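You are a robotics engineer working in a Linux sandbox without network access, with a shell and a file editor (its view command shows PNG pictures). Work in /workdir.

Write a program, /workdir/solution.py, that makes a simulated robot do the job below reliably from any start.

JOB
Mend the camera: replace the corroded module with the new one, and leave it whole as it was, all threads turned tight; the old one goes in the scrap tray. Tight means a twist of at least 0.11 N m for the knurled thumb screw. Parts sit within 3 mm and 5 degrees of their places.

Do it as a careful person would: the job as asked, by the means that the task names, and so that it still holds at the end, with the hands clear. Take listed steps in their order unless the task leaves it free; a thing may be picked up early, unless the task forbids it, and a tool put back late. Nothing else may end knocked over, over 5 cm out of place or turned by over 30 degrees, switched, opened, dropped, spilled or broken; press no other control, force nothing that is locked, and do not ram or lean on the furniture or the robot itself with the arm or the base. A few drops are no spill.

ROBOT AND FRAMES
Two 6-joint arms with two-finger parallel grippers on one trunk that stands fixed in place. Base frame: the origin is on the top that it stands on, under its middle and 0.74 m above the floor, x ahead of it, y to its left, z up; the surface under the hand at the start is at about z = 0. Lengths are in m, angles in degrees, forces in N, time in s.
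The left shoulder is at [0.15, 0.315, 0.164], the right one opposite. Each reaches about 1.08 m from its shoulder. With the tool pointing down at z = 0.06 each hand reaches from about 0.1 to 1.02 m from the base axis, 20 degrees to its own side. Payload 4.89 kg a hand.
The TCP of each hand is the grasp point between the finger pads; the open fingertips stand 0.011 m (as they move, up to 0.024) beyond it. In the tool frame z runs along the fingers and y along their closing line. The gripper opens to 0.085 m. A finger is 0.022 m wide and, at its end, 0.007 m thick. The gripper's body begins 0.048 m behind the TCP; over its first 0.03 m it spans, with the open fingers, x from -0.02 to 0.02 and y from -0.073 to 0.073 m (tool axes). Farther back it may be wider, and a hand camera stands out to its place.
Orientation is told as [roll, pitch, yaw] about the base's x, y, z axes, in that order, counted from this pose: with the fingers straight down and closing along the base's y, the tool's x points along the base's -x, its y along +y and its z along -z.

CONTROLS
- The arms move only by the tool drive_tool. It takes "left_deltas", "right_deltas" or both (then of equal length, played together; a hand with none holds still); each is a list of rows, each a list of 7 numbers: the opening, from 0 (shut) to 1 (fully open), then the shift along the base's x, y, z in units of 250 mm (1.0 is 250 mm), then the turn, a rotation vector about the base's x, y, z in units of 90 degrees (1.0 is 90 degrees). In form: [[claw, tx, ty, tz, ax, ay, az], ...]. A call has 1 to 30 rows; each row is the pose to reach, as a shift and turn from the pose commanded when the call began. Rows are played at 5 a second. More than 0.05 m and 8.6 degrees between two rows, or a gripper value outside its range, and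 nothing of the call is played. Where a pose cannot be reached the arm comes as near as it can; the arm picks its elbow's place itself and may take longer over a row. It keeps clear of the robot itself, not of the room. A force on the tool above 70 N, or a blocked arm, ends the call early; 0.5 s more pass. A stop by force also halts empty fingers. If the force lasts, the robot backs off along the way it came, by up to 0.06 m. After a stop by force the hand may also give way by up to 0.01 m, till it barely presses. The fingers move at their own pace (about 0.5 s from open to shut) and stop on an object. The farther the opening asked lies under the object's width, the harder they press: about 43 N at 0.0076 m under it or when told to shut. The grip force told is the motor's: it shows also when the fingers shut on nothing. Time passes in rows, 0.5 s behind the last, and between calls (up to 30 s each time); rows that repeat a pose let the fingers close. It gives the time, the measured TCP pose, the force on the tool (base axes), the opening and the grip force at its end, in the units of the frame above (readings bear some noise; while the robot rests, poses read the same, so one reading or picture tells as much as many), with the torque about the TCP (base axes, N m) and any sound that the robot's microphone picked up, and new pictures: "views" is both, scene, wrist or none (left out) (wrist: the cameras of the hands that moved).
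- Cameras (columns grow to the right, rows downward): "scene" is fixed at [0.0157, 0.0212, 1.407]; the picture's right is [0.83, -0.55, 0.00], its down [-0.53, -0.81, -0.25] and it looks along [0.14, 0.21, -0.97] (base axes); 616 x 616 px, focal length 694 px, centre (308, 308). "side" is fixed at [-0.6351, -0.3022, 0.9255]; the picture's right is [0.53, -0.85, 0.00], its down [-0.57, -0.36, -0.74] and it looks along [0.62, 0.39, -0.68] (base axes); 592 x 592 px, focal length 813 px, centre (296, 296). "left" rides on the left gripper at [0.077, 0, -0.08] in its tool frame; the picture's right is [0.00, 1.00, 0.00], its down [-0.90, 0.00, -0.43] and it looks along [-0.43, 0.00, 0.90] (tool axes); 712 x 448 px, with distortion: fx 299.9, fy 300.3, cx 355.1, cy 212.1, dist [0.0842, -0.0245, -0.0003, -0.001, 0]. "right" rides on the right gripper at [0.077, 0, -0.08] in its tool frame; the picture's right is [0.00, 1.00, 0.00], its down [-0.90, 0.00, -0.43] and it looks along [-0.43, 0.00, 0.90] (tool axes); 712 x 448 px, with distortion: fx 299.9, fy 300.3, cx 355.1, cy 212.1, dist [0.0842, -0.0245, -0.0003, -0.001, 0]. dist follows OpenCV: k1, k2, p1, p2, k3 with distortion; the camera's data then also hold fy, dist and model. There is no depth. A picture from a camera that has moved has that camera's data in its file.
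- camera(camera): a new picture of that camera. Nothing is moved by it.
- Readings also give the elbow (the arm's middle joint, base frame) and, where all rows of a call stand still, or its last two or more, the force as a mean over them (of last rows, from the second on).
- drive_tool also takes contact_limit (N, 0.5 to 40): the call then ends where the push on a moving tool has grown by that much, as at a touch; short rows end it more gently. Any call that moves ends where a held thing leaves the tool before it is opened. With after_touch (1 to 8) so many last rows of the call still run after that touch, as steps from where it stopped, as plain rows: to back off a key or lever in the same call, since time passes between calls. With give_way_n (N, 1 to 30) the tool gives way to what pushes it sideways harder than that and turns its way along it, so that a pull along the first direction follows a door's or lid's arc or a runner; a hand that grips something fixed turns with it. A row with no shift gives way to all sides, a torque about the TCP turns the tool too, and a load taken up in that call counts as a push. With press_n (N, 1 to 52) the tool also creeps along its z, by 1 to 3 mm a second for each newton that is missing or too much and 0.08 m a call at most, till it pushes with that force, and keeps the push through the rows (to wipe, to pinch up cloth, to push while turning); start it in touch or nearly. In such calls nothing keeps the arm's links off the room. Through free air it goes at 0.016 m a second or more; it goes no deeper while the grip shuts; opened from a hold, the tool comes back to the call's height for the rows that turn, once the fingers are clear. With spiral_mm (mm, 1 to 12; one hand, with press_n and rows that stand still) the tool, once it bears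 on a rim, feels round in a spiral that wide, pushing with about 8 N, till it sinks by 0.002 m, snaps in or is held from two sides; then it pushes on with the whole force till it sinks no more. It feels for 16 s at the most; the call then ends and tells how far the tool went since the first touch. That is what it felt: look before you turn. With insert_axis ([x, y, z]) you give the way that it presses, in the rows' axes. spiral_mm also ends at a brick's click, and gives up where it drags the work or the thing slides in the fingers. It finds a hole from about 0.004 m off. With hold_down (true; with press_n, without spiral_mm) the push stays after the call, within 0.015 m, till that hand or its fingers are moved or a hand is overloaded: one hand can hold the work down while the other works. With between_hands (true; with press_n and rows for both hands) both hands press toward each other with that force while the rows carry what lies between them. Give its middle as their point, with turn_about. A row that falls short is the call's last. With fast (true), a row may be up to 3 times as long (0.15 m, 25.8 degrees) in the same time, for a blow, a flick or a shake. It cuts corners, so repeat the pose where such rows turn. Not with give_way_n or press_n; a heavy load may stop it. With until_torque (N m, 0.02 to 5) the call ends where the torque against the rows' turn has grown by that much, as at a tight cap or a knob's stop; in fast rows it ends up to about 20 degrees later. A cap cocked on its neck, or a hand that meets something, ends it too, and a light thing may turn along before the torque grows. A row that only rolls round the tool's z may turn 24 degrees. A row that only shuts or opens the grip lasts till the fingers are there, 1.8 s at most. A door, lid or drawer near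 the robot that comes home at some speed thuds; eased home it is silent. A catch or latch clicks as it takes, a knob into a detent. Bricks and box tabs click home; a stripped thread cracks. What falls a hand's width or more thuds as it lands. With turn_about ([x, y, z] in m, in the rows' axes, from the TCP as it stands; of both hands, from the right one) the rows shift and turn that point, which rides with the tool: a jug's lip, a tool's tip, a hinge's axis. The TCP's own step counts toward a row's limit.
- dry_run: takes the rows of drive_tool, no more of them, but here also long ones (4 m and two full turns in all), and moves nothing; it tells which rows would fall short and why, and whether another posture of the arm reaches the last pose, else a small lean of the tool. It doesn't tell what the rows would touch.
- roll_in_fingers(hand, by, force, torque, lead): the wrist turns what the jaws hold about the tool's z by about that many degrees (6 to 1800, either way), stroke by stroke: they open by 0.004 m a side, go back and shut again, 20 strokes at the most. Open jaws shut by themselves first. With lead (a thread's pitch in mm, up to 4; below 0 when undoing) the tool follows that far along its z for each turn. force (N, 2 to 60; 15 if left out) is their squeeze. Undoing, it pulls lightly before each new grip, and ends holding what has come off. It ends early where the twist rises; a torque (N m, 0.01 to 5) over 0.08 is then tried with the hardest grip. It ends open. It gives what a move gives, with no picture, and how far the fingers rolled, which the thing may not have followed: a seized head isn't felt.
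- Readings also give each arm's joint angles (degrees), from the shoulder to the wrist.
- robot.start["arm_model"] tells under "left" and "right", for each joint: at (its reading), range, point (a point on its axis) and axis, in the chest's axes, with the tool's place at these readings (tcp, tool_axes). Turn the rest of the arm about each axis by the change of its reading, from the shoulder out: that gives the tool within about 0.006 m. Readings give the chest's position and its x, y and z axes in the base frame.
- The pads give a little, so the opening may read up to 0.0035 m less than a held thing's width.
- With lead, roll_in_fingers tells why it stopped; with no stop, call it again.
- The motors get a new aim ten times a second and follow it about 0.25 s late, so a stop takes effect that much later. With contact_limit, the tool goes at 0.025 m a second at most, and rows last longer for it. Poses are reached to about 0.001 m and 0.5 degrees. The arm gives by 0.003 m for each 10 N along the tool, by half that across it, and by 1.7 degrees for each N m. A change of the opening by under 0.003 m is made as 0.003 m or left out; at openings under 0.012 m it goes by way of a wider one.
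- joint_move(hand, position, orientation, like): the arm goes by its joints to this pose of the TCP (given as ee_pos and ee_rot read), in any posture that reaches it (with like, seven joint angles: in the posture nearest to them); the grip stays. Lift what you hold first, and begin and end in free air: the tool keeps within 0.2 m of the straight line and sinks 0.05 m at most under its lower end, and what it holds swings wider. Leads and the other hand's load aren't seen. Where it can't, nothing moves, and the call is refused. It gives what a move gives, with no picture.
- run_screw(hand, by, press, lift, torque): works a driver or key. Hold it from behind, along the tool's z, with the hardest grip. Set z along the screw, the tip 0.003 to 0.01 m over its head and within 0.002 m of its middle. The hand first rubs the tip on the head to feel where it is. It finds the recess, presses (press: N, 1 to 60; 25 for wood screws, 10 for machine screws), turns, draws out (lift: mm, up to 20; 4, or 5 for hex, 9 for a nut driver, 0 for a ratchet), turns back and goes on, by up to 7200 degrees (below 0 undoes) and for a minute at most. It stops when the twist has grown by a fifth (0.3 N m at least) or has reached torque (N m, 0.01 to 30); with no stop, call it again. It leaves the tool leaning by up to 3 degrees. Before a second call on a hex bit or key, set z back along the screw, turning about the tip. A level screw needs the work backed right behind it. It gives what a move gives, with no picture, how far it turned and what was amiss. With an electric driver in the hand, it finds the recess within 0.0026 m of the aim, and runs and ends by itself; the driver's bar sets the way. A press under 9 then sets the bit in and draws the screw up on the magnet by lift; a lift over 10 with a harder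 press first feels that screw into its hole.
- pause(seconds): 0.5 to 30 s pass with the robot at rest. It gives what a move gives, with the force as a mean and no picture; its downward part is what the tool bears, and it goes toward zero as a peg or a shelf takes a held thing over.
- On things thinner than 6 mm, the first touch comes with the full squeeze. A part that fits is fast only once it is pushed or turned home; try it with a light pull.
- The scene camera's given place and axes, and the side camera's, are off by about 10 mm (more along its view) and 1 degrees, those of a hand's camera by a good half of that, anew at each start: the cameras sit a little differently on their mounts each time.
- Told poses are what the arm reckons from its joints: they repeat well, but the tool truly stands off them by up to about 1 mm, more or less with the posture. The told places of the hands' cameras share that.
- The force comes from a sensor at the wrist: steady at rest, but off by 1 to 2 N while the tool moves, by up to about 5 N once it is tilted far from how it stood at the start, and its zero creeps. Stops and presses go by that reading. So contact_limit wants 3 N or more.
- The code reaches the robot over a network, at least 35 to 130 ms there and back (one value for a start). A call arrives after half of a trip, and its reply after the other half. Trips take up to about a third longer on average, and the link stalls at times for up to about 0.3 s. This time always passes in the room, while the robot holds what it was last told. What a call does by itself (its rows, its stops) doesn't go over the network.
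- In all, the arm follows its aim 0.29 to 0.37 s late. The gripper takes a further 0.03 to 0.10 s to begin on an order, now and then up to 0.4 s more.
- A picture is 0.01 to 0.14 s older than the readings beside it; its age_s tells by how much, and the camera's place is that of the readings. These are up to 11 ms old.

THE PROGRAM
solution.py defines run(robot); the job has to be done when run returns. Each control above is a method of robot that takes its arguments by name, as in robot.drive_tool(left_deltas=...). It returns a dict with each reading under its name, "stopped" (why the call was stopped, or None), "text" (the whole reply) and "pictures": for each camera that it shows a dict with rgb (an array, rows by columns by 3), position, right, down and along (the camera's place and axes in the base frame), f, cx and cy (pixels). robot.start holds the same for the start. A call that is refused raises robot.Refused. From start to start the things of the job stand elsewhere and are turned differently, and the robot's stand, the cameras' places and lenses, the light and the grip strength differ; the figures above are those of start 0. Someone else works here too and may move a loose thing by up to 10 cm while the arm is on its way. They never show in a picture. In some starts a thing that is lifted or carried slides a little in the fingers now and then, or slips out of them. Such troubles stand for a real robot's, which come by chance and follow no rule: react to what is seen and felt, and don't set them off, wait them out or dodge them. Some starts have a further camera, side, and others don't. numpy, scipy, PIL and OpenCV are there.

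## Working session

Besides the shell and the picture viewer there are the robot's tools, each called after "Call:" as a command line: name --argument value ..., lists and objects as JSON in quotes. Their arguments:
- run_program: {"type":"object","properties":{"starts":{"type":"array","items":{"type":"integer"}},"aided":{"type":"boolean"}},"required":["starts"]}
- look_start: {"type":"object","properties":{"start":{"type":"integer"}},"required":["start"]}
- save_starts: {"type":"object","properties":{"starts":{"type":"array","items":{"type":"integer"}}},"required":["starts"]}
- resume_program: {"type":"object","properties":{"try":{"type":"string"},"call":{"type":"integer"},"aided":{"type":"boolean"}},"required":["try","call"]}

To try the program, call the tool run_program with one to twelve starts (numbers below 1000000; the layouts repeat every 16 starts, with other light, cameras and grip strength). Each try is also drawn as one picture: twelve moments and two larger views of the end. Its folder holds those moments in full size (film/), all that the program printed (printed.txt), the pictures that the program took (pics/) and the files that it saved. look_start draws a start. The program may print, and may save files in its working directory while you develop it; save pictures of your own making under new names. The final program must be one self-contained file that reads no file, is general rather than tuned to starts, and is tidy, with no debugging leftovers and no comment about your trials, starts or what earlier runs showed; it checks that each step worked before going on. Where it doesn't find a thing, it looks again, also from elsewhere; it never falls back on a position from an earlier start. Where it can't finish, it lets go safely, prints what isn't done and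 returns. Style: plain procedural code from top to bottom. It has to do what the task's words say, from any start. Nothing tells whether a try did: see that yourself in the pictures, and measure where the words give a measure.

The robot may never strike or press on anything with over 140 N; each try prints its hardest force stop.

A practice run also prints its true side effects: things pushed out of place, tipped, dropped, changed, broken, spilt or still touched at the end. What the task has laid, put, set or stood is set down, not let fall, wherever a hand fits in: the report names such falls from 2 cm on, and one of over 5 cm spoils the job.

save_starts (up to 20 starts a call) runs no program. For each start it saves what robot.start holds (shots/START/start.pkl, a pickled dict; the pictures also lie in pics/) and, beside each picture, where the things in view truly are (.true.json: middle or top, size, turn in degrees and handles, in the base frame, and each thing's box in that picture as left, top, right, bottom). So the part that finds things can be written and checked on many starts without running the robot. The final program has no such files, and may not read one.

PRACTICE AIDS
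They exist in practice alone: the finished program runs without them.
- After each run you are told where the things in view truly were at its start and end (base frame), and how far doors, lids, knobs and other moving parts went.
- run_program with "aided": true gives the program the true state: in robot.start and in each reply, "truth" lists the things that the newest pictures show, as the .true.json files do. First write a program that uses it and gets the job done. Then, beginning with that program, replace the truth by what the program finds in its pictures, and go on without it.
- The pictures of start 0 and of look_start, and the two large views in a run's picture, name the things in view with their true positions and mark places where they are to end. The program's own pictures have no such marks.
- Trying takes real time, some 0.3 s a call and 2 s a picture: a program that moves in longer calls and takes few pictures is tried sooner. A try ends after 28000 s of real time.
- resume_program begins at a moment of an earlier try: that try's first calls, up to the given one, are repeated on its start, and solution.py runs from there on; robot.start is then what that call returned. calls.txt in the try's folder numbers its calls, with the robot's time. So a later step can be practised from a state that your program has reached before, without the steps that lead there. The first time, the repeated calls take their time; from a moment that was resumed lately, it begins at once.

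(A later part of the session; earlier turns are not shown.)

```bash
cd /workdir && cat dev/p1.py
```

```text
"""Mend the dome camera: open it, scrap the corroded module, plug in the new one, close it up.

Poses are 4 x 4 matrices in the base frame, lengths are in m (in mm where things are described),
angles in degrees. Every thing is described by a few solids, which serve both to find it in
pictures and to keep the arms off it.
"""
from itertools import islice
from types import SimpleNamespace

import cv2
import numpy as np
from numpy.linalg import inv, norm
from scipy.optimize import least_squares
from scipy.spatial.transform import Rotation

S = SimpleNamespace()
UP = np.array([0.0, 0.0, 1.0])


class Trouble(Exception):
    """A step did not work."""


# ---------------------------------------------------------------- poses

def pose(xyz=(0, 0, 0), yaw=0, pitch=0, roll=0):
    T = np.eye(4)
    T[:3, :3] = Rotation.from_euler('xyz', (roll, pitch, yaw), degrees=True).as_matrix()
    T[:3, 3] = xyz
    return T


def apply(T, points):
    return np.asarray(points) @ T[:3, :3].T + T[:3, 3]


def nudged(T, shift=(0, 0, 0), turn=(0, 0, 0)):
    """T, shifted and turned (a rotation vector) about its own origin, in the base's axes."""
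    T = T.copy()
    T[:3, :3] = Rotation.from_rotvec(turn, degrees=True).as_matrix() @ T[:3, :3]
    T[:3, 3] += shift
    return T


def difference(A, B):
    """The shift and the turn that lead from A to B."""
    return B[:3, 3] - A[:3, 3], Rotation.from_matrix(B[:3, :3] @ A[:3, :3].T).as_rotvec(degrees=True)


def close(A, B, distance, angle):
    shift, turn = difference(A, B)
    return norm(shift) < distance and norm(turn) < angle


def yaw_of(T):
    return np.degrees(np.arctan2(T[1, 0], T[0, 0]))


def wrapped(angle, period=360):
    return (angle + period / 2) % period - period / 2


def backed(tool, distance):
    tool = tool.copy()
    tool[:3, 3] -= distance * tool[:3, 2]
    return tool


FINGERS_DOWN = pose(pitch=180)


# ---------------------------------------------------------------- the things

def solid(colour, length, width, low, high, x=0, y=0, corner=0, edge=None, frame=np.eye(4)):
    """An upright box with rounded corners. edge: its 'rim' or its 'outline' shows crisply."""
    half, corner = np.array([length, width, high - low]) / 2000, corner / 1000
    place = frame @ pose(np.array([x, y, (low + high) / 2]) / 1000)
    arc = np.radians(np.linspace(0, 90, 11 if corner else 1))
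    quarter = half[:2] - corner + corner * np.c_[np.cos(arc), np.sin(arc)]
    rim = np.unique(np.vstack([quarter * (i, j) for i in (1, -1) for j in (1, -1)]).round(7), axis=0)
    points = apply(place, np.vstack([np.c_[rim, np.full(len(rim), z)] for z in (half[2], -half[2])]))
    edge = {None: None, 'rim': points[:len(rim)], 'outline': points}[edge]
    return SimpleNamespace(colour=colour, half=half, corner=corner, place=place, points=points, edge=edge)


def disc(colour, diameter, low, high, **more):
    return solid(colour, diameter, diameter, low, high, corner=diameter / 2, **more)


def tapered(colour, *profile):
    """A round solid with these (diameter, height) from the bottom up."""
    whole = disc(colour, profile[0][0], profile[0][1], profile[-1][1])
    whole.points = whole.edge = np.vstack([disc(colour, size, z, z, edge='rim').edge for size, z in profile])
    return whole


def placed(solids, T):
    return [SimpleNamespace(**{**vars(s), 'place': T @ s.place, 'points': apply(T, s.points),
                               'edge': None if s.edge is None else apply(T, s.edge)}) for s in solids]


def module(colour):
    return [solid('any', 17.5, 7.5, -21, -15), solid('green', 30, 30, -15, -13, edge='outline'),
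            solid(colour, 30, 30, -13, 2.5, edge='outline'), disc('dark', 13, 2.5, 21, edge='outline')]


SCREWS = {'left thumb screw': -0.062, 'right thumb screw': 0.062}
HEAD, PITCH, THREAD = 0.016, 0.0007, 6.3 * 360
MODELS = {
    'table': [solid('table', 1460, 880, -40, 0, y=135)],
    'wall': [solid(None, 4000, 200, -700, 2000, y=690), solid(None, 4000, 260, 750, 2000, y=460)],  # with its shelf
    'board': [solid('wood', 200, 130, 0, 12, edge='rim'),
              solid('white', 156, 90, 12, 34, corner=40, edge='rim'), disc(None, 54, 33, 34.5),
              disc(None, 7, 34, 41, x=-40, y=27), disc(None, 7, 34, 41, x=40, y=-27),
              solid('any', 17, 14, 12, 30, y=51), solid(None, 16, 42, 0, 24, x=3, y=80, corner=7),
              solid(None, 64, 12, 0, 7, frame=pose((0.036, 0.106, 0), 18))]
             + [disc('any', 13, 12, 15, x=x, y=y) for x in (-88, 88) for y in (-53, 53)],
    'holders': [solid('wood', 100, 34, 0, 18, x=-210, y=-33), solid('any', 146, 24, 0, 5, x=-210, y=-33),
                solid('dark', 50, 40, 0, 12, x=190, y=-33), solid('any', 96, 24, 0, 5, x=190, y=-33)],
    **{name: [disc('metal', 16, 4, 15, edge='outline'), disc('any', 8.5, 0, 4), disc('any', 4, -14, 0, edge='outline')]
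       for name in SCREWS},
    'cover': [solid('white', 156, 90, 0, 8, corner=40, edge='rim'),
              disc(None, 58, 8, 35), disc(None, 55, 35, 46), disc(None, 42, 46, 55),
              disc(None, 6.6, 8, 8.1, x=-40, y=27, edge='rim'), disc(None, 6.6, 8, 8.1, x=40, y=-27, edge='rim')],
    'shroud': [tapered('dark', (50, 0), (50, 22), (45.5, 36)), disc('hollow', 40.5, 36, 36.1, edge='rim'),
               disc('hollow', 45, -0.1, 0, edge='rim')],
    'ring': [disc('green', 38, 0, 9.6, edge='outline'), disc(None, 33, 9.6, 9.7), disc(None, 14.8, 9.7, 9.8, edge='rim'),
             disc(None, 14.8, -0.1, 0, edge='rim')],
    'old module': module('rust'),
    'new module': module('metal'),
    'tray': [solid('red', 130, 100, 0, 4, corner=6)]
            + [solid('red', 3, 100, 0, 25, x=x) for x in (-63.5, 63.5)]
            + [solid('red', 130, 3, 0, 25, y=y) for y in (-48.5, 48.5)],
    'leaflet': [solid('any', 420, 2, 0, 297, frame=pose((0, -0.0965, 0), roll=-26.8)),
                solid('any', 420, 2, 0, 272, frame=pose((0, 0.0965, 0), roll=12.6))],
    'unseen': [solid(None, 1200, 460, 0, 265, y=360)],
    'stand': [disc(None, 100, 0, 45), solid(None, 190, 56, 45, 102, x=-35),
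              disc(None, 38, 0, 900, frame=pose((-0.006, 0, 0.1), pitch=-12.4)),
              disc(None, 152, 0, 100, x=60, y=420), disc(None, 152, 0, 100, x=60, y=-420)],
}
MODULES, ROUND = ('old module', 'new module'), ('shroud', 'ring', *SCREWS)
BERTH = {'table': 0.0005, 'wall': 0.03, 'leaflet': 0.008, 'unseen': 0.01, 'stand': 0.008}
SEATS = {'cover': 0.034, 'shroud': 0.028, 'ring': 0.048, 'old module': 0.045, 'new module': 0.045,
         **{name: 0.042 for name in SCREWS}}


def corners_of(name, T):
    return apply(T, np.vstack([s.points for s in MODELS[name]]))


def seat(name):
    rise = PITCH * np.clip(S.undone.get(name, 0), 0, THREAD) / 360
    return S.things['board'] @ pose((SCREWS.get(name, 0), 0, SEATS[name] + rise))


def seated(name):
    return name in SEATS and name in S.things and close(S.things[name], seat(name), 0.003, 181)


# ---------------------------------------------------------------- the arms

SIDES = {'left': 1, 'right': -1}
UPPER_ARM, FOREARM, OFFSET, WRIST = 0.425, 0.392, 0.134, (0.127, 0.1, 0.242)
JOINT_RANGE = np.array([(-166, 166), (-91, 108), (8, 161), (-62, 269), (-166, 166), (-172, 172)])
OWN_BERTHS = (0.028, 0.022, 0.033)
OPEN = 0.085


def other(hand):
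    return 'right' if hand == 'left' else 'left'


def measured(hand):
    roll, pitch, yaw = S.reply[hand + '_ee_rot']
    return pose(S.reply[hand + '_ee_pos'], yaw, pitch, roll) @ FINGERS_DOWN


def forward(hand, joints):
    """The tool's pose, and the links as (start, end, radius), from the foot out."""
    q1, q2, q4, q5, q6, q7 = np.radians(joints)
    s = SIDES[hand]
    out, aside = np.array([np.cos(q1), -s * np.sin(q1), 0]), np.array([-np.sin(q1), -s * np.cos(q1), 0])
    base = S.base[hand]
    elbow = base + UPPER_ARM * (np.sin(q2) * out + np.cos(q2) * UP)
    first = elbow + FOREARM * (np.sin(q2 + q4) * out + np.cos(q2 + q4) * UP) + (OFFSET - WRIST[0]) * aside
    second = first + WRIST[0] * aside
    axis = np.cos(q2 + q4 - q5) * out - np.sin(q2 + q4 - q5) * UP
    third = second + WRIST[1] * axis
    z = np.cos(q6) * aside + s * np.sin(q6) * np.cross(axis, aside)
    x = -np.cos(q7) * axis - s * np.sin(q7) * np.cross(axis, z)
    T = np.eye(4)
    T[:3] = np.c_[x, np.cross(z, x), z, third + WRIST[2] * z]
    return T, [(base - 0.1 * UP, base, 0.062), (base, base + 0.15 * aside, 0.062),
               (base + 0.138 * aside, elbow + 0.138 * aside, 0.054), (elbow + 0.15 * aside, elbow, 0.062),
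               (elbow, first, 0.042), (first - 0.015 * aside, second, 0.045),
               (second - 0.015 * axis, third, 0.045), (third - 0.015 * z, third + 0.11 * z, 0.041)]


def inverse(hand, T):
    """The joint angles for this pose of the tool, in the arm's present posture, or None."""
    mirror = np.array([1, SIDES[hand], 1])
    x, z = T[:3, 0] * mirror, T[:3, 2] * mirror
    wrist = (T[:3, 3] - S.base[hand]) * mirror - WRIST[2] * z
    if norm(wrist[:2]) < OFFSET + 0.02:
        return None
    heading = np.arctan2(wrist[1], wrist[0]) + np.arcsin(OFFSET / norm(wrist[:2]))
    out, aside = np.array([np.cos(heading), np.sin(heading), 0]), np.array([np.sin(heading), -np.cos(heading), 0])
    square = np.cross(aside, z)
    if norm(square) < 0.25:
        return None
    axis = np.sign(S.reply[hand + '_joint angles'][5]) * square / norm(square)
    u, v = (wrist - WRIST[1] * axis) @ out, wrist[2] - WRIST[1] * axis[2]
    bend = (u * u + v * v - UPPER_ARM ** 2 - FOREARM ** 2) / (2 * UPPER_ARM * FOREARM)
    if abs(bend) > 1:
        return None
    q4 = np.arccos(bend)
    q2 = np.arctan2(u, v) - np.arctan2(FOREARM * np.sin(q4), UPPER_ARM + FOREARM * bend)
    joints = np.degrees([-heading, q2, q4, q2 + q4 + np.arctan2(axis[2], axis @ out),
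                         np.arctan2(square @ axis, aside @ z), np.arctan2(-x @ np.cross(axis, z), -x @ axis)])
    joints[0], joints[3] = wrapped(joints[0]), wrapped(joints[3] - 105) + 105
    return joints if ((joints > JOINT_RANGE[:, 0]) & (joints < JOINT_RANGE[:, 1])).all() else None


def joints_now(hand):
    joints = inverse(hand, measured(hand))
    return np.delete(S.reply[hand + '_joint angles'], 2) if joints is None else joints


def fingertips(width):
    """How far the fingertips stand beyond the TCP at this opening."""
    return np.sqrt(0.057 ** 2 - (width / 2 - 0.0055) ** 2) - 0.0324


def hand_balls(width):
    """The gripper with its camera as balls (x, y, z, radius) in the tool's frame."""
    tip, half = fingertips(width), width / 2
    finger = [(x, half + 0.0035 + 0.0005 * k, tip - 0.0035 - 0.006 * k, 0.0035 + 0.0005 * k)
              for x in (-0.0075, 0, 0.0075) for k in range(6)]
    finger += [(x, half + 0.013 + (0.045 - 0.7 * half) * k, tip - 0.046 - (0.024 + tip) * k, 0.013)
               for x in (-0.008, 0.008) for k in (0, 0.33, 0.66, 1)]
    body = [(0, y, z, 0.022) for y in (-0.025, 0, 0.025) for z in (-0.068, -0.088)]
    body += [(0, 0, -0.115, 0.039), (-0.038, 0, -0.088, 0.022), (-0.038, 0, -0.106, 0.022),
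             (0.083, 0, -0.094, 0.02), (0.055, 0, -0.108, 0.01)]
    return np.vstack([finger, np.array(finger) * (1, -1, 1, 1), body])


def balls_along(start, end, radius):
    count = int(norm(np.subtract(end, start)) / max(0.6 * radius, 0.012)) + 2
    return np.c_[np.linspace(start, end, count), np.full(count, radius)]


def arm_balls(hand, joints, width, load=()):
    """Balls for each link and, last, for the gripper with its load."""
    T, links = forward(hand, joints)
    gripper = np.vstack([hand_balls(width), *load])
    return [balls_along(*link) for link in links] + [np.c_[apply(T, gripper[:, :3]), gripper[:, 3]]]


def carried(name, in_tool):
    points = np.vstack([apply(in_tool, s.points[::1 + len(s.points) // 20]) for s in MODELS[name]])
    return [np.c_[points, np.full(len(points), 0.001)]]


# ---------------------------------------------------------------- keeping clear

def surroundings(hand, skip=()):
    """What this hand has to keep off. An arm that is still at work counts as parked."""
    names = [name for name in S.things if name not in skip]
    solids = [s for name in names for s in MODELS[name]]
    idle = other(hand)
    joints = joints_now(idle) if hand == S.hand else S.parked[idle]
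    return SimpleNamespace(
        frames=np.array([inv(S.things[name] @ s.place)[:3] for name in names for s in MODELS[name]]),
        cores=np.array([s.half - (s.corner, s.corner, 0) for s in solids])[:, :, None],
        corners=np.array([s.corner for s in solids])[:, None],
        starts=np.cumsum([0] + [len(MODELS[name]) for name in names[:-1]]),
        berths=np.array([BERTH.get(name, 0) for name in names]),
        arm=np.vstack(arm_balls(idle, joints, OPEN)))


def distances(room, balls):
    """The distance of each ball from each thing, less the berth that the thing is given."""
    over = np.abs(room.frames[:, :, :3] @ balls[:, :3].T + room.frames[:, :, 3:]) - room.cores
    flat = np.hypot(*np.maximum(over[:, :2], 0).swapaxes(0, 1)) + np.minimum(over[:, :2].max(1), 0) - room.corners
    gap = np.hypot(np.maximum(flat, 0), np.maximum(over[:, 2], 0)) + np.minimum(np.maximum(flat, over[:, 2]), 0)
    return np.minimum.reduceat(gap - balls[:, 3], room.starts) - room.berths[:, None]


def apart(first, second):
    squares = (first[:, :3] ** 2).sum(1)[:, None] + (second[:, :3] ** 2).sum(1) - 2 * first[:, :3] @ second[:, :3].T
    return (np.sqrt(np.abs(squares)) - first[:, 3:] - second[:, 3]).min()


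def gaps(room, hand, joints, width, load=()):
    """The room left to each thing, to the other arm and to the arm itself."""
    links = arm_balls(hand, joints, width, load)
    moving, outer = np.vstack(links[2:]), np.vstack(links[5:])
    own = min(apart(outer, links[k]) - berth for k, berth in enumerate(OWN_BERTHS))
    return np.r_[distances(room, moving).min(1), apart(moving, room.arm) - 0.035 - S.caution, own - S.caution,
                 apart(links[8], links[4]) - 0.013]


def crowding(room, hand, T, width, load=()):
    """0 where the arm has plenty of room in this pose, more where it has little, inf where it has none.

    With no opening given, the pose is only aimed at, to push, and only the robot itself can be in its way.
    """
    joints = inverse(hand, T)
    if joints is None:
        return np.inf
    left = gaps(room, hand, joints, width, load) if width else gaps(room, hand, joints, OPEN / 2)[-3:]
    return np.exp(-left / 0.012).sum() if left.min() > 0 else np.inf


def choose(options, skip=(), hands=None, most=60):
    """The first hand that can do any of the options (cost, checks, result), and its best result.

    The checks are (pose, opening, load) for each pose that the hand has to take.
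    """
    options = sorted(options, key=lambda option: option[0])
    for hand in hands or S.hands:
        room, now, known, found = surroundings(hand, skip), joints_now(hand), {}, []
        for cost, checks, result in options:
            for T, width, load in checks:
                key = (T.round(6).tobytes(), width, len(load))
                if key not in known:
                    known[key] = crowding(room, hand, T, width, load)
                cost += known[key]
                if cost == np.inf:
                    break
            else:
                way = np.array([now] + [inverse(hand, check[0]) for check in checks])
                found.append((cost + np.abs(np.diff(way, axis=0)).max(1).sum() / 400, result))
                if len(found) == most:
                    break
        if found:
            return hand, min(found, key=lambda entry: entry[0])[1]
    return None, None


def between(hand, start, end):
    """Joint angles on the straight way from start to end, about 1 cm and 3 degrees apart."""
    reach = norm(forward(hand, start)[0][:3, 3] - forward(hand, end)[0][:3, 3])
    return np.linspace(start, end, int(max(reach / 0.01, np.abs(end - start).max() / 3)) + 2)


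def detours(hand, start, end, clear):
    """Ways from start to end that may be clear: over the top, and then by trees of random stops from both ends."""
    yield [start, end]
    for height in np.arange(0.02, 0.13, 0.02):
        above = [inverse(hand, nudged(forward(hand, joints)[0], height * UP)) for joints in (start, end)]
        if all(joints is not None for joints in above):
            yield [start, *above, end]
    trees = [[start]], [[end]]
    for attempt in range(4000):
        own, far = trees[attempt % 2], trees[1 - attempt % 2]
        branch = own[S.random.integers(len(own))]
        T, size = forward(hand, branch[-1])[0], S.random.uniform(0.1, 1)
        upright = np.degrees(np.cross(T[:3, 2], -UP)) * S.random.uniform() * (not S.held)
        stop = inverse(hand, nudged(T, size * S.random.normal((0, 0, 0.04), 0.1),
                                    size * (upright + S.random.normal(0, 50) * UP)))
        if stop is not None and clear(branch[-1], stop):
            own.append(branch + [stop])
            way = own[-1] + min(far, key=lambda branch: norm((branch[-1] - stop) * (1, 1, 1, 0.5, 0.5, 0.1)))[::-1]
            yield way[::-1] if attempt % 2 else way


def route(hand, start, end, width, load):
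    """Stops in joint space, with a clear straight way from each to the next."""
    room, known = surroundings(hand), {}
    need = np.minimum.reduce([gaps(room, hand, joints, width, load) for joints in (start, end)])
    need = np.minimum(need - 0.002, 0.008)

    def clear(first, second):
        key = frozenset((first.tobytes(), second.tobytes()))
        if key not in known:
            way = S.random.permutation(between(hand, first, second))
            known[key] = all((gaps(room, hand, joints, width, load) > need).all() for joints in way)
        return known[key]

    for way in detours(hand, start, end, clear):
        if all(map(clear, way, way[1:])):
            stops = [0]
            while stops[-1] < len(way) - 1:
                stops.append(next(k for k in range(len(way) - 1, 0, -1) if clear(way[stops[-1]], way[k])))
            return [way[k] for k in stops]
    raise Trouble('there is no clear way for the %s arm' % hand)
```

```bash
cd /workdir && cat dev/p2.py
```

```text
# ---------------------------------------------------------------- seeing

# Ranges of brightness, blueness and greenness (logarithms), counted from the table's colour.
RANGES = {'table': ((-1.3, 0.7), (-0.15, 0.3), (-0.15, 0.15)),
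          'wood': ((-1.3, 1.2), (-1.4, -0.52), (-0.1, 0.4)),
          'white': ((-0.3, 3), (-0.58, -0.17), (-0.16, 0.16)),
          'dark': ((-4, -0.2), (-0.6, -0.17), (-0.2, 0.2)),
          'metal': ((-4, 3), (-0.55, -0.11), (-0.2, 0.2)),
          'green': ((-4, 3), (-0.7, 0.3), (0.17, 4)),
          'red': ((-4, 3), (-4, -0.5), (-4, -0.3)),
          'rust': ((-4, 1), (-4, -0.5), (-0.3, 0.4)),
          'hollow': None, 'any': None, None: None}
COLOURS = list(RANGES)
UNKNOWN = COLOURS.index(None)
FLAT, UPRIGHT, FREE = (0, 1, 5), (0, 1, 2, 5), (0, 1, 2, 3, 4, 5)
MAP_SIDE, MAP_CELL = 241, 0.005


def view_of(picture, camera):
    """A picture without its distortion, with how well each pixel suits each colour."""
    K = np.array([[picture['f'], 0, picture['cx']], [0, picture.get('fy', picture['f']), picture['cy']], [0, 0, 1]])
    height, width = picture['rgb'].shape[:2]
    u, v = cv2.initUndistortRectifyMap(K, np.array(picture.get('dist', np.zeros(5)), float), None, K,
                                       (width, height), cv2.CV_32FC1)
    rgb = cv2.remap(picture['rgb'].astype(np.float32), u, v, cv2.INTER_LINEAR)
    red, green, blue = cv2.split(np.log(cv2.GaussianBlur(rgb, (0, 0), 0.7) + 8))
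    traits = [(red + green + blue) / 3, blue - red, 2 * green - red - blue]
    table = (traits[1] > 0.17) & (traits[1] < 0.45) & (np.abs(traits[2]) < 0.12)
    normal = [np.median(trait[table]) for trait in traits] if table.mean() > 0.03 else (4.6, 0.29, 0)
    traits = [trait - middle for trait, middle in zip(traits, normal)]
    traits[1] -= np.clip((-0.7 - traits[0]) / 0.6, 0, 1) * np.maximum(traits[1] + 0.3, 0)  # near black counts as grey
    suits = np.zeros((len(COLOURS), height, width), np.float16)
    for k, colour in enumerate(COLOURS[:-3]):
        inside = [np.minimum(trait - low, high - trait) for trait, (low, high) in zip(traits, RANGES[colour])]
        suits[k] = np.clip(0.5 + np.minimum.reduce(inside) / 0.08, 0, 1)
    suits[COLOURS.index('hollow')] = np.maximum(suits[COLOURS.index('dark')], suits[COLOURS.index('green')])
    suits[COLOURS.index('any')] = 1 - suits[0]
    told = np.eye(4)
    told[:3, :3] = Rotation.from_matrix(np.c_[picture['right'], picture['down'], picture['along']]).as_matrix()
    told[:3, 3] = picture['position']
    arms = [arm_balls(hand, joints_now(hand), S.reply[hand + '_gripper_width']) for hand in SIDES]
    return SimpleNamespace(camera=camera, told=told, K=K, rgb=rgb, suits=suits, arms=np.vstack(arms[0] + arms[1]),
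                           blank=(u < 1) | (v < 1) | (u > width - 2) | (v > height - 2))


def eye(view):
    return view.told @ S.mount.get(view.camera, np.eye(4))


def pixels(view, points):
    """The pixels of points that are given in the camera's frame."""
    return (points / points[:, 2:]) @ view.K[:2].T


def at_height(view, pixel, z):
    camera = eye(view)
    ray = camera[:3, :3] @ inv(view.K) @ (*pixel, 1)
    return camera[:3, 3] + ray * (z - camera[2, 3]) / min(ray[2], -1e-3)


def hull(view, points):
    return cv2.convexHull(pixels(view, points).astype(np.float32))[:, 0]


def top_face(metal, T):
    """The corners of the face that points up, or None for a lying roller. Upright faces of metal mirror the table."""
    if metal.corner and abs(T[2, 2]) < 0.7:
        return None
    return metal.points[np.argsort(apply(T, metal.points)[:, 2])[len(metal.points) // 2:]]


def paint(view, solids, T, margin=None):
    """Which solid shows at each pixel (-1: none), and the part of the picture that this covers."""
    to_camera = inv(eye(view)) @ T
    height, outlines = inv(to_camera)[2, 3], []
    for k in sorted(range(len(solids)), key=lambda k: -abs(solids[k].place[2, 3] - height)):
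        points = apply(to_camera, solids[k].points)
        ahead = points[:, 2] > 0.02
        if not ahead.all():
            a, b = points[ahead][:, None], points[~ahead][None]
            cuts = a + (b - a) * (a[..., 2:] - 0.02) / (a[..., 2:] - b[..., 2:])
            points = np.vstack([points[ahead], cuts.reshape(-1, 3)])
        if solids[k].colour == 'metal' and ahead.all():
            top = top_face(solids[k], T)
            if top is None:
                near_end = min(np.split(points, 2), key=lambda end: norm(end.mean(0)))
                outlines += [(k, hull(view, points)), (len(solids), hull(view, near_end))]
            else:
                outlines += [(len(solids), hull(view, points)), (k, hull(view, apply(to_camera, top)))]
        elif len(points):
            outlines.append((k, hull(view, points)))
    low, high = np.zeros(2, int), np.array(view.blank.shape[::-1])
    if margin is not None and outlines:
        corners = np.vstack([outline for _, outline in outlines])
        low = np.clip(corners.min(0) - margin, 0, high - 1).astype(int)
        high = np.clip(corners.max(0) + margin + 1, low + 1, high).astype(int)
    shown = np.full((high - low)[::-1], -1, np.int16)
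    for k, outline in outlines:
        cv2.fillConvexPoly(shown, np.round((outline - low) * 16).astype(np.int32), k, shift=4)
    return shown, (slice(low[1], high[1]), slice(low[0], high[0]))


def colours_of(solids):
    return np.array([COLOURS.index(s.colour) for s in solids] + [UNKNOWN])


def backdrop(view, skip=()):
    """What the picture should show without the skipped things, and how well it does."""
    colour = np.full(view.blank.shape, UNKNOWN if 'table' in S.things else 0)
    names = [name for name in S.things if name not in (*skip, 'wall', 'unseen')]
    for name in sorted(names, key=lambda name: corners_of(name, S.things[name])[:, 2].max() - 0.02 * (name in MODULES)):
        shown, _ = paint(view, MODELS[name], S.things[name])
        colour = np.where(shown < 0, colour, colours_of(MODELS[name])[shown])
    hidden = view.blank.astype(np.uint8)
    centres = apply(inv(eye(view)), view.arms[:, :3])
    for centre, radius in zip(centres, view.arms[:, 3] + 0.002):
        if centre[2] > 1.3 * radius + 0.01:
            middle = tuple(int(x) for x in pixels(view, centre[None])[0])
            cv2.circle(hidden, middle, int(view.K[0, 0] * radius * norm(centre) / centre[2] ** 2) + 1, 1, -1)
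    if S.held and S.held.name not in skip:
        shown, _ = paint(view, MODELS[S.held.name], measured(S.hand) @ S.held.in_tool)
        hidden |= cv2.dilate((shown >= 0).astype(np.uint8), np.ones((9, 9)))
    colour[hidden > 0] = UNKNOWN
    known = colour != UNKNOWN
    usual = np.take_along_axis(view.suits, colour[None], 0)[0].astype(np.float32)
    return SimpleNamespace(view=view, colour=colour, hidden=hidden > 0, known=known, usual=usual,
                           strange=(1 - usual) * known)


def gain(back, solids, T):
    """How many more pixels are explained with the thing at T than without it."""
    shown, box = paint(back.view, solids, T, 0)
    step = 1 + int(np.sqrt(shown.size) / 110)
    box = tuple(slice(side.start, side.stop, step) for side in box)
    colour = colours_of(solids)[shown[::step, ::step]]
    own = np.take_along_axis(back.view.suits[(slice(None), *box)], colour[None], 0)[0]
    return ((own - back.usual[box]) * (back.known[box] & (colour != UNKNOWN))).sum() * step ** 2


def likeness(back, solids, T):
    """Near 1 where the thing shows at T in its colours, with nothing unexplained around it."""
    shown, box = paint(back.view, solids, T, 12)
    colour, covered = colours_of(solids)[shown], (shown >= 0).astype(np.uint8)
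    seen = (colour != UNKNOWN) & back.known[box]
    if seen.sum() < max(30, 0.3 * (colour != UNKNOWN).sum()):
        return 0
    own = np.take_along_axis(back.view.suits[(slice(None), *box)], colour[None], 0)[0]
    around = cv2.distanceTransform(1 - covered, cv2.DIST_L2, 3)
    around = (around > 1.5) & (around < np.clip(0.15 * np.sqrt(covered.sum()), 4, 12)) & back.known[box]
    corners = pixels(back.view, apply(inv(eye(back.view)) @ T, np.vstack([s.points for s in solids])))
    in_sight = ((corners > 0) & (corners < back.known.shape[::-1])).all(1).mean() * seen.sum() / (colour != UNKNOWN).sum()
    spill = back.strange[box][around].sum() / (around.sum() + 1)
    return (own[seen].astype(float).mean() - spill) * min(0.4 + in_sight, 1)


def stirred(T, free, amounts):
    """T, changed in its free directions: shifts in m, turns in radians."""
    change = np.zeros(6)
    change[list(free)] = amounts
    return nudged(T, change[:3], np.degrees(change[3:]))


def climb(backs, solids, T, free, step, rounds=4):
    """The pose near T that explains the most, sought in steps that get smaller."""
    size = max(np.abs(s.points).max() for s in solids)
    best = sum(gain(back, solids, T) for back in backs)
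    for _ in range(rounds):
        moves = np.diag([step if axis < 3 else min(step / size, 0.3) for axis in free])
        for _ in range(12):
            before = best
            for move in (*moves, *-moves):
                trial = stirred(T, free, move)
                value = sum(gain(back, solids, trial) for back in backs)
                if value > best:
                    best, T = value, trial
            if best == before:
                break
        step /= 2
    return best, T


def edge_marks(back, solids, T, reach):
    """Points on the thing's edges, with the pixel, the normal and the strength of the edge seen near each."""
    view, to_camera = back.view, inv(eye(back.view)) @ T
    shown, _ = paint(view, solids, T)
    points, normals, owners = [], [], []
    for k, s in enumerate(solids):
        top = top_face(s, T) if s.colour == 'metal' else None
        edge = s.edge if top is None else top
        if edge is not None and apply(to_camera, edge)[:, 2].min() > 0.02:
            flat = pixels(view, apply(to_camera, edge))
            order = cv2.convexHull(flat.astype(np.float32), returnPoints=False)[:, 0]
            for a, b in zip(order, np.roll(order, -1)):
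                run = flat[b] - flat[a]
                for share in np.arange(S.random.uniform(0, 3), min(norm(run), 2000), 3) / norm(run):
                    points.append(edge[a] + share * (edge[b] - edge[a]))
                    normals.append(np.array([run[1], -run[0]]) / norm(run))
                    owners.append(k)
    points, normals = np.reshape(points, (-1, 3)), np.reshape(normals, (-1, 2))
    flat = pixels(view, apply(to_camera, points))
    size = np.array(shown.shape[::-1])
    inner, outer = (np.clip(np.round(flat + k * normals), 0, size - 1).astype(int).T[::-1] for k in (-1.5, reach))
    keep = (shown[tuple(inner)] == owners) & ~back.hidden[tuple(inner)] & ~back.hidden[tuple(outer)]
    keep &= ((flat > reach + 2) & (flat < size - reach - 3)).all(1)
    points, normals, flat = points[keep], normals[keep], flat[keep]
    if not keep.any():
        return points, flat, normals, np.zeros(0)
    offsets = np.arange(-reach - 1, reach + 1.1, 0.5)
    line = flat[:, None] + offsets[:, None] * normals[:, None]
    profile = sum(cv2.remap(view.rgb, (line + k * normals[:, None, ::-1] * (1, -1)).astype(np.float32), None,
                            cv2.INTER_CUBIC) for k in (-1, 0, 1)) / 3
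    slope = norm(profile[:, 2:] - profile[:, :-2], axis=2)
    peak = 1 + (slope * np.exp(-0.5 * (offsets[1:-1] / reach) ** 2))[:, 1:-1].argmax(1)
    left, top, right = (slope[np.arange(len(peak)), peak + k] for k in (-1, 0, 1))
    offset = offsets[1 + peak] + np.clip(0.25 * (right - left) / np.maximum(2 * top - left - right, 1e-3), -0.5, 0.5)
    return points, flat + offset[:, None] * normals, normals, np.clip(top / 10 - 0.3, 0, 1)


def refine(backs, solids, T, free, guesses=None, reaches=(4, 2.5, 2)):
    """Fit the thing's edges; gives its pose and the share of them that fit.

    With guesses, one rough pose for each picture, the camera's seat on its mount is fitted too.
    """
    camera, share = backs[0].view.camera, 0
    for turn, reach in enumerate(reaches):
        starts = guesses if guesses and turn == 0 else [T] * len(backs)
        marks = [edge_marks(back, solids, start, reach) for back, start in zip(backs, starts)]
        strengths = np.concatenate([mark[3] for mark in marks])
        if strengths.sum() < 12:
            return T, 0
        mount = S.mount.get(camera, np.eye(4))

        def misses(x):
            thing = stirred(T, free, x[:len(free)])
            fixed = stirred(mount, FREE, x[len(free):]) if guesses else mount
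            return np.concatenate([
                ((pixels(back.view, apply(inv(back.view.told @ fixed) @ thing, points)) - flat) * normals).sum(1)
                for back, (points, flat, normals, _) in zip(backs, marks)])

        x = np.zeros(len(free) + (6 if guesses else 0))
        for scale in (30, 2, 0.6) if guesses else (1.5, 0.6):
            x = least_squares(lambda x: np.r_[misses(x) * strengths, 20 * x], x, loss='cauchy', f_scale=scale,
                              x_scale=0.001, max_nfev=25).x
        share = (strengths * (np.abs(misses(x)) < 1.2)).sum() / len(strengths)
        T = stirred(T, free, x[:len(free)])
        if guesses:
            S.mount[camera] = stirred(mount, FREE, x[len(free):])
    return T, share


def middle_of(solids):
    """The middle of what shows of a thing."""
    shown = [s for s in solids if s.colour]
    return np.average([s.place[:3, 3] for s in shown], 0, [np.sort(s.half)[1:].prod() for s in shown])


def detect(back, solids, rests, most=4):
    """Where a thing may rest on the table in one of these attitudes, as (likeness, pose), the likeliest first."""
    view = back.view
    own = view.suits[[k for k in colours_of(solids) if k != UNKNOWN]].max(0)
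    mask = cv2.morphologyEx((own * back.strange > 0.5).astype(np.uint8), cv2.MORPH_CLOSE, np.ones((3, 3)))
    _, _, stats, middles = cv2.connectedComponentsWithStats(cv2.morphologyEx(mask, cv2.MORPH_OPEN, np.ones((3, 3))))
    seeds = []
    for area, middle in zip(stats[1:, cv2.CC_STAT_AREA], middles[1:]):
        starts = []
        for rest in rests:
            centre = apply(rest, middle_of(solids))
            place = at_height(view, middle, centre[2])
            starts.append(nudged(rest, (place - centre) * (1, 1, 0)))
        whole = (paint(view, solids, starts[0], 0)[0] >= 0).sum()
        if norm(place[:2]) < 1.2 and whole > 60 and 0.12 < area / whole < 4:
            values = [gain(back, solids, T) for T in starts]
            seeds.append((max(values) / whole, [starts[k] for k in np.argsort(values)[::-1][:5]]))
    step, found = 0.2 * max(np.abs(s.points).max() for s in solids), []
    for _, starts in sorted(seeds, key=lambda seed: -seed[0])[:most]:
        _, T = max((climb([back], solids, T, FLAT, step, 2) for T in starts), key=lambda result: result[0])
        _, T = climb([back], solids, T, FLAT, step / 2, 5)
        found.append((likeness(back, solids, T), T))
    return sorted(found, key=lambda entry: -entry[0])


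def gathered(backs, solids, point, most=3):
    """The places near this point where the pictures agree on something unexplained in the thing's colours."""
    steps = np.arange(-0.12, 0.121, 0.006)
    grid = np.stack(np.meshgrid(point[0] + steps, point[1] + steps, np.arange(0.005, 0.09, 0.008)), -1).reshape(-1, 3)
    size, votes = np.median(np.ptp(np.vstack([s.points for s in solids]), axis=0)), np.zeros(len(grid))
    for back in backs:
        own = back.view.suits[[k for k in colours_of(solids) if k != UNKNOWN]].max(0) * (1 - back.usual) * back.known
        camera = inv(eye(back.view))
        own = cv2.GaussianBlur(own.astype(np.float32), (0, 0), 0.35 * size * back.view.K[0, 0] / apply(camera, point)[2])
        spots = np.clip(np.round(pixels(back.view, apply(camera, grid))), 0, np.array(own.shape[::-1]) - 1).astype(int)
        votes += np.sqrt(own[spots[:, 1], spots[:, 0]])
    places = []
    while len(places) < most and votes.max() > 0.25 * len(backs):
        places.append(grid[votes.argmax()])
        votes[norm(grid - places[-1], axis=1) < 0.8 * size] = 0
    return places


def fit_freely(backs, solids, starts, free):
    """The pose that explains the pictures best, from the best of these starts, and how surely (0 to 1)."""
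    starts = sorted(starts, key=lambda T: -sum(gain(back, solids, T) for back in backs))[:6]
    found = []
    for _, T in sorted((climb(backs, solids, T, free, 0.006, 2) for T in starts), key=lambda result: -result[0])[:3]:
        _, T = climb(backs, solids, T, free, 0.002, 2)
        found.append(judged(backs, solids, T, free))
    return max(found, key=lambda entry: entry[0])


def judged(backs, solids, T, free=FREE):
    T, share = refine(backs, solids, T, free, reaches=(6, 3, 2))
    like = np.median([likeness(back, solids, T) for back in backs])
    if len(solids) == 3 and solids[0].colour == 'metal':
        return min(like, share + 0.1), T
    return (like + share) / 2 if any(s.edge is not None for s in solids) else like, T


def map_points():
    """The cells of the map of the table, which is centred under the robot."""
    steps = (np.arange(MAP_SIDE) - MAP_SIDE // 2) * MAP_CELL
    x, y = np.meshgrid(steps, steps, indexing='ij')
    return np.c_[x.ravel(), y.ravel(), np.zeros(x.size)] + S.map_centre


def update_map(back):
    """Note which cells of the table this picture shows bare (1) or covered by something unknown (-1)."""
    points = apply(inv(eye(back.view)), map_points())
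    flat = np.round(pixels(back.view, points)).astype(int)
    cells = np.flatnonzero((points[:, 2] > 0.05) & ((flat >= 0) & (flat < back.known.shape[::-1])).all(1))
    spots = flat[cells, 1], flat[cells, 0]
    table = cv2.erode((back.colour == 0).astype(np.uint8), np.ones((9, 9)))[spots] > 0
    S.map[cells[table]] = np.where(cv2.blur(back.usual, (3, 3))[spots][table] > 0.4, 1, -1)
```

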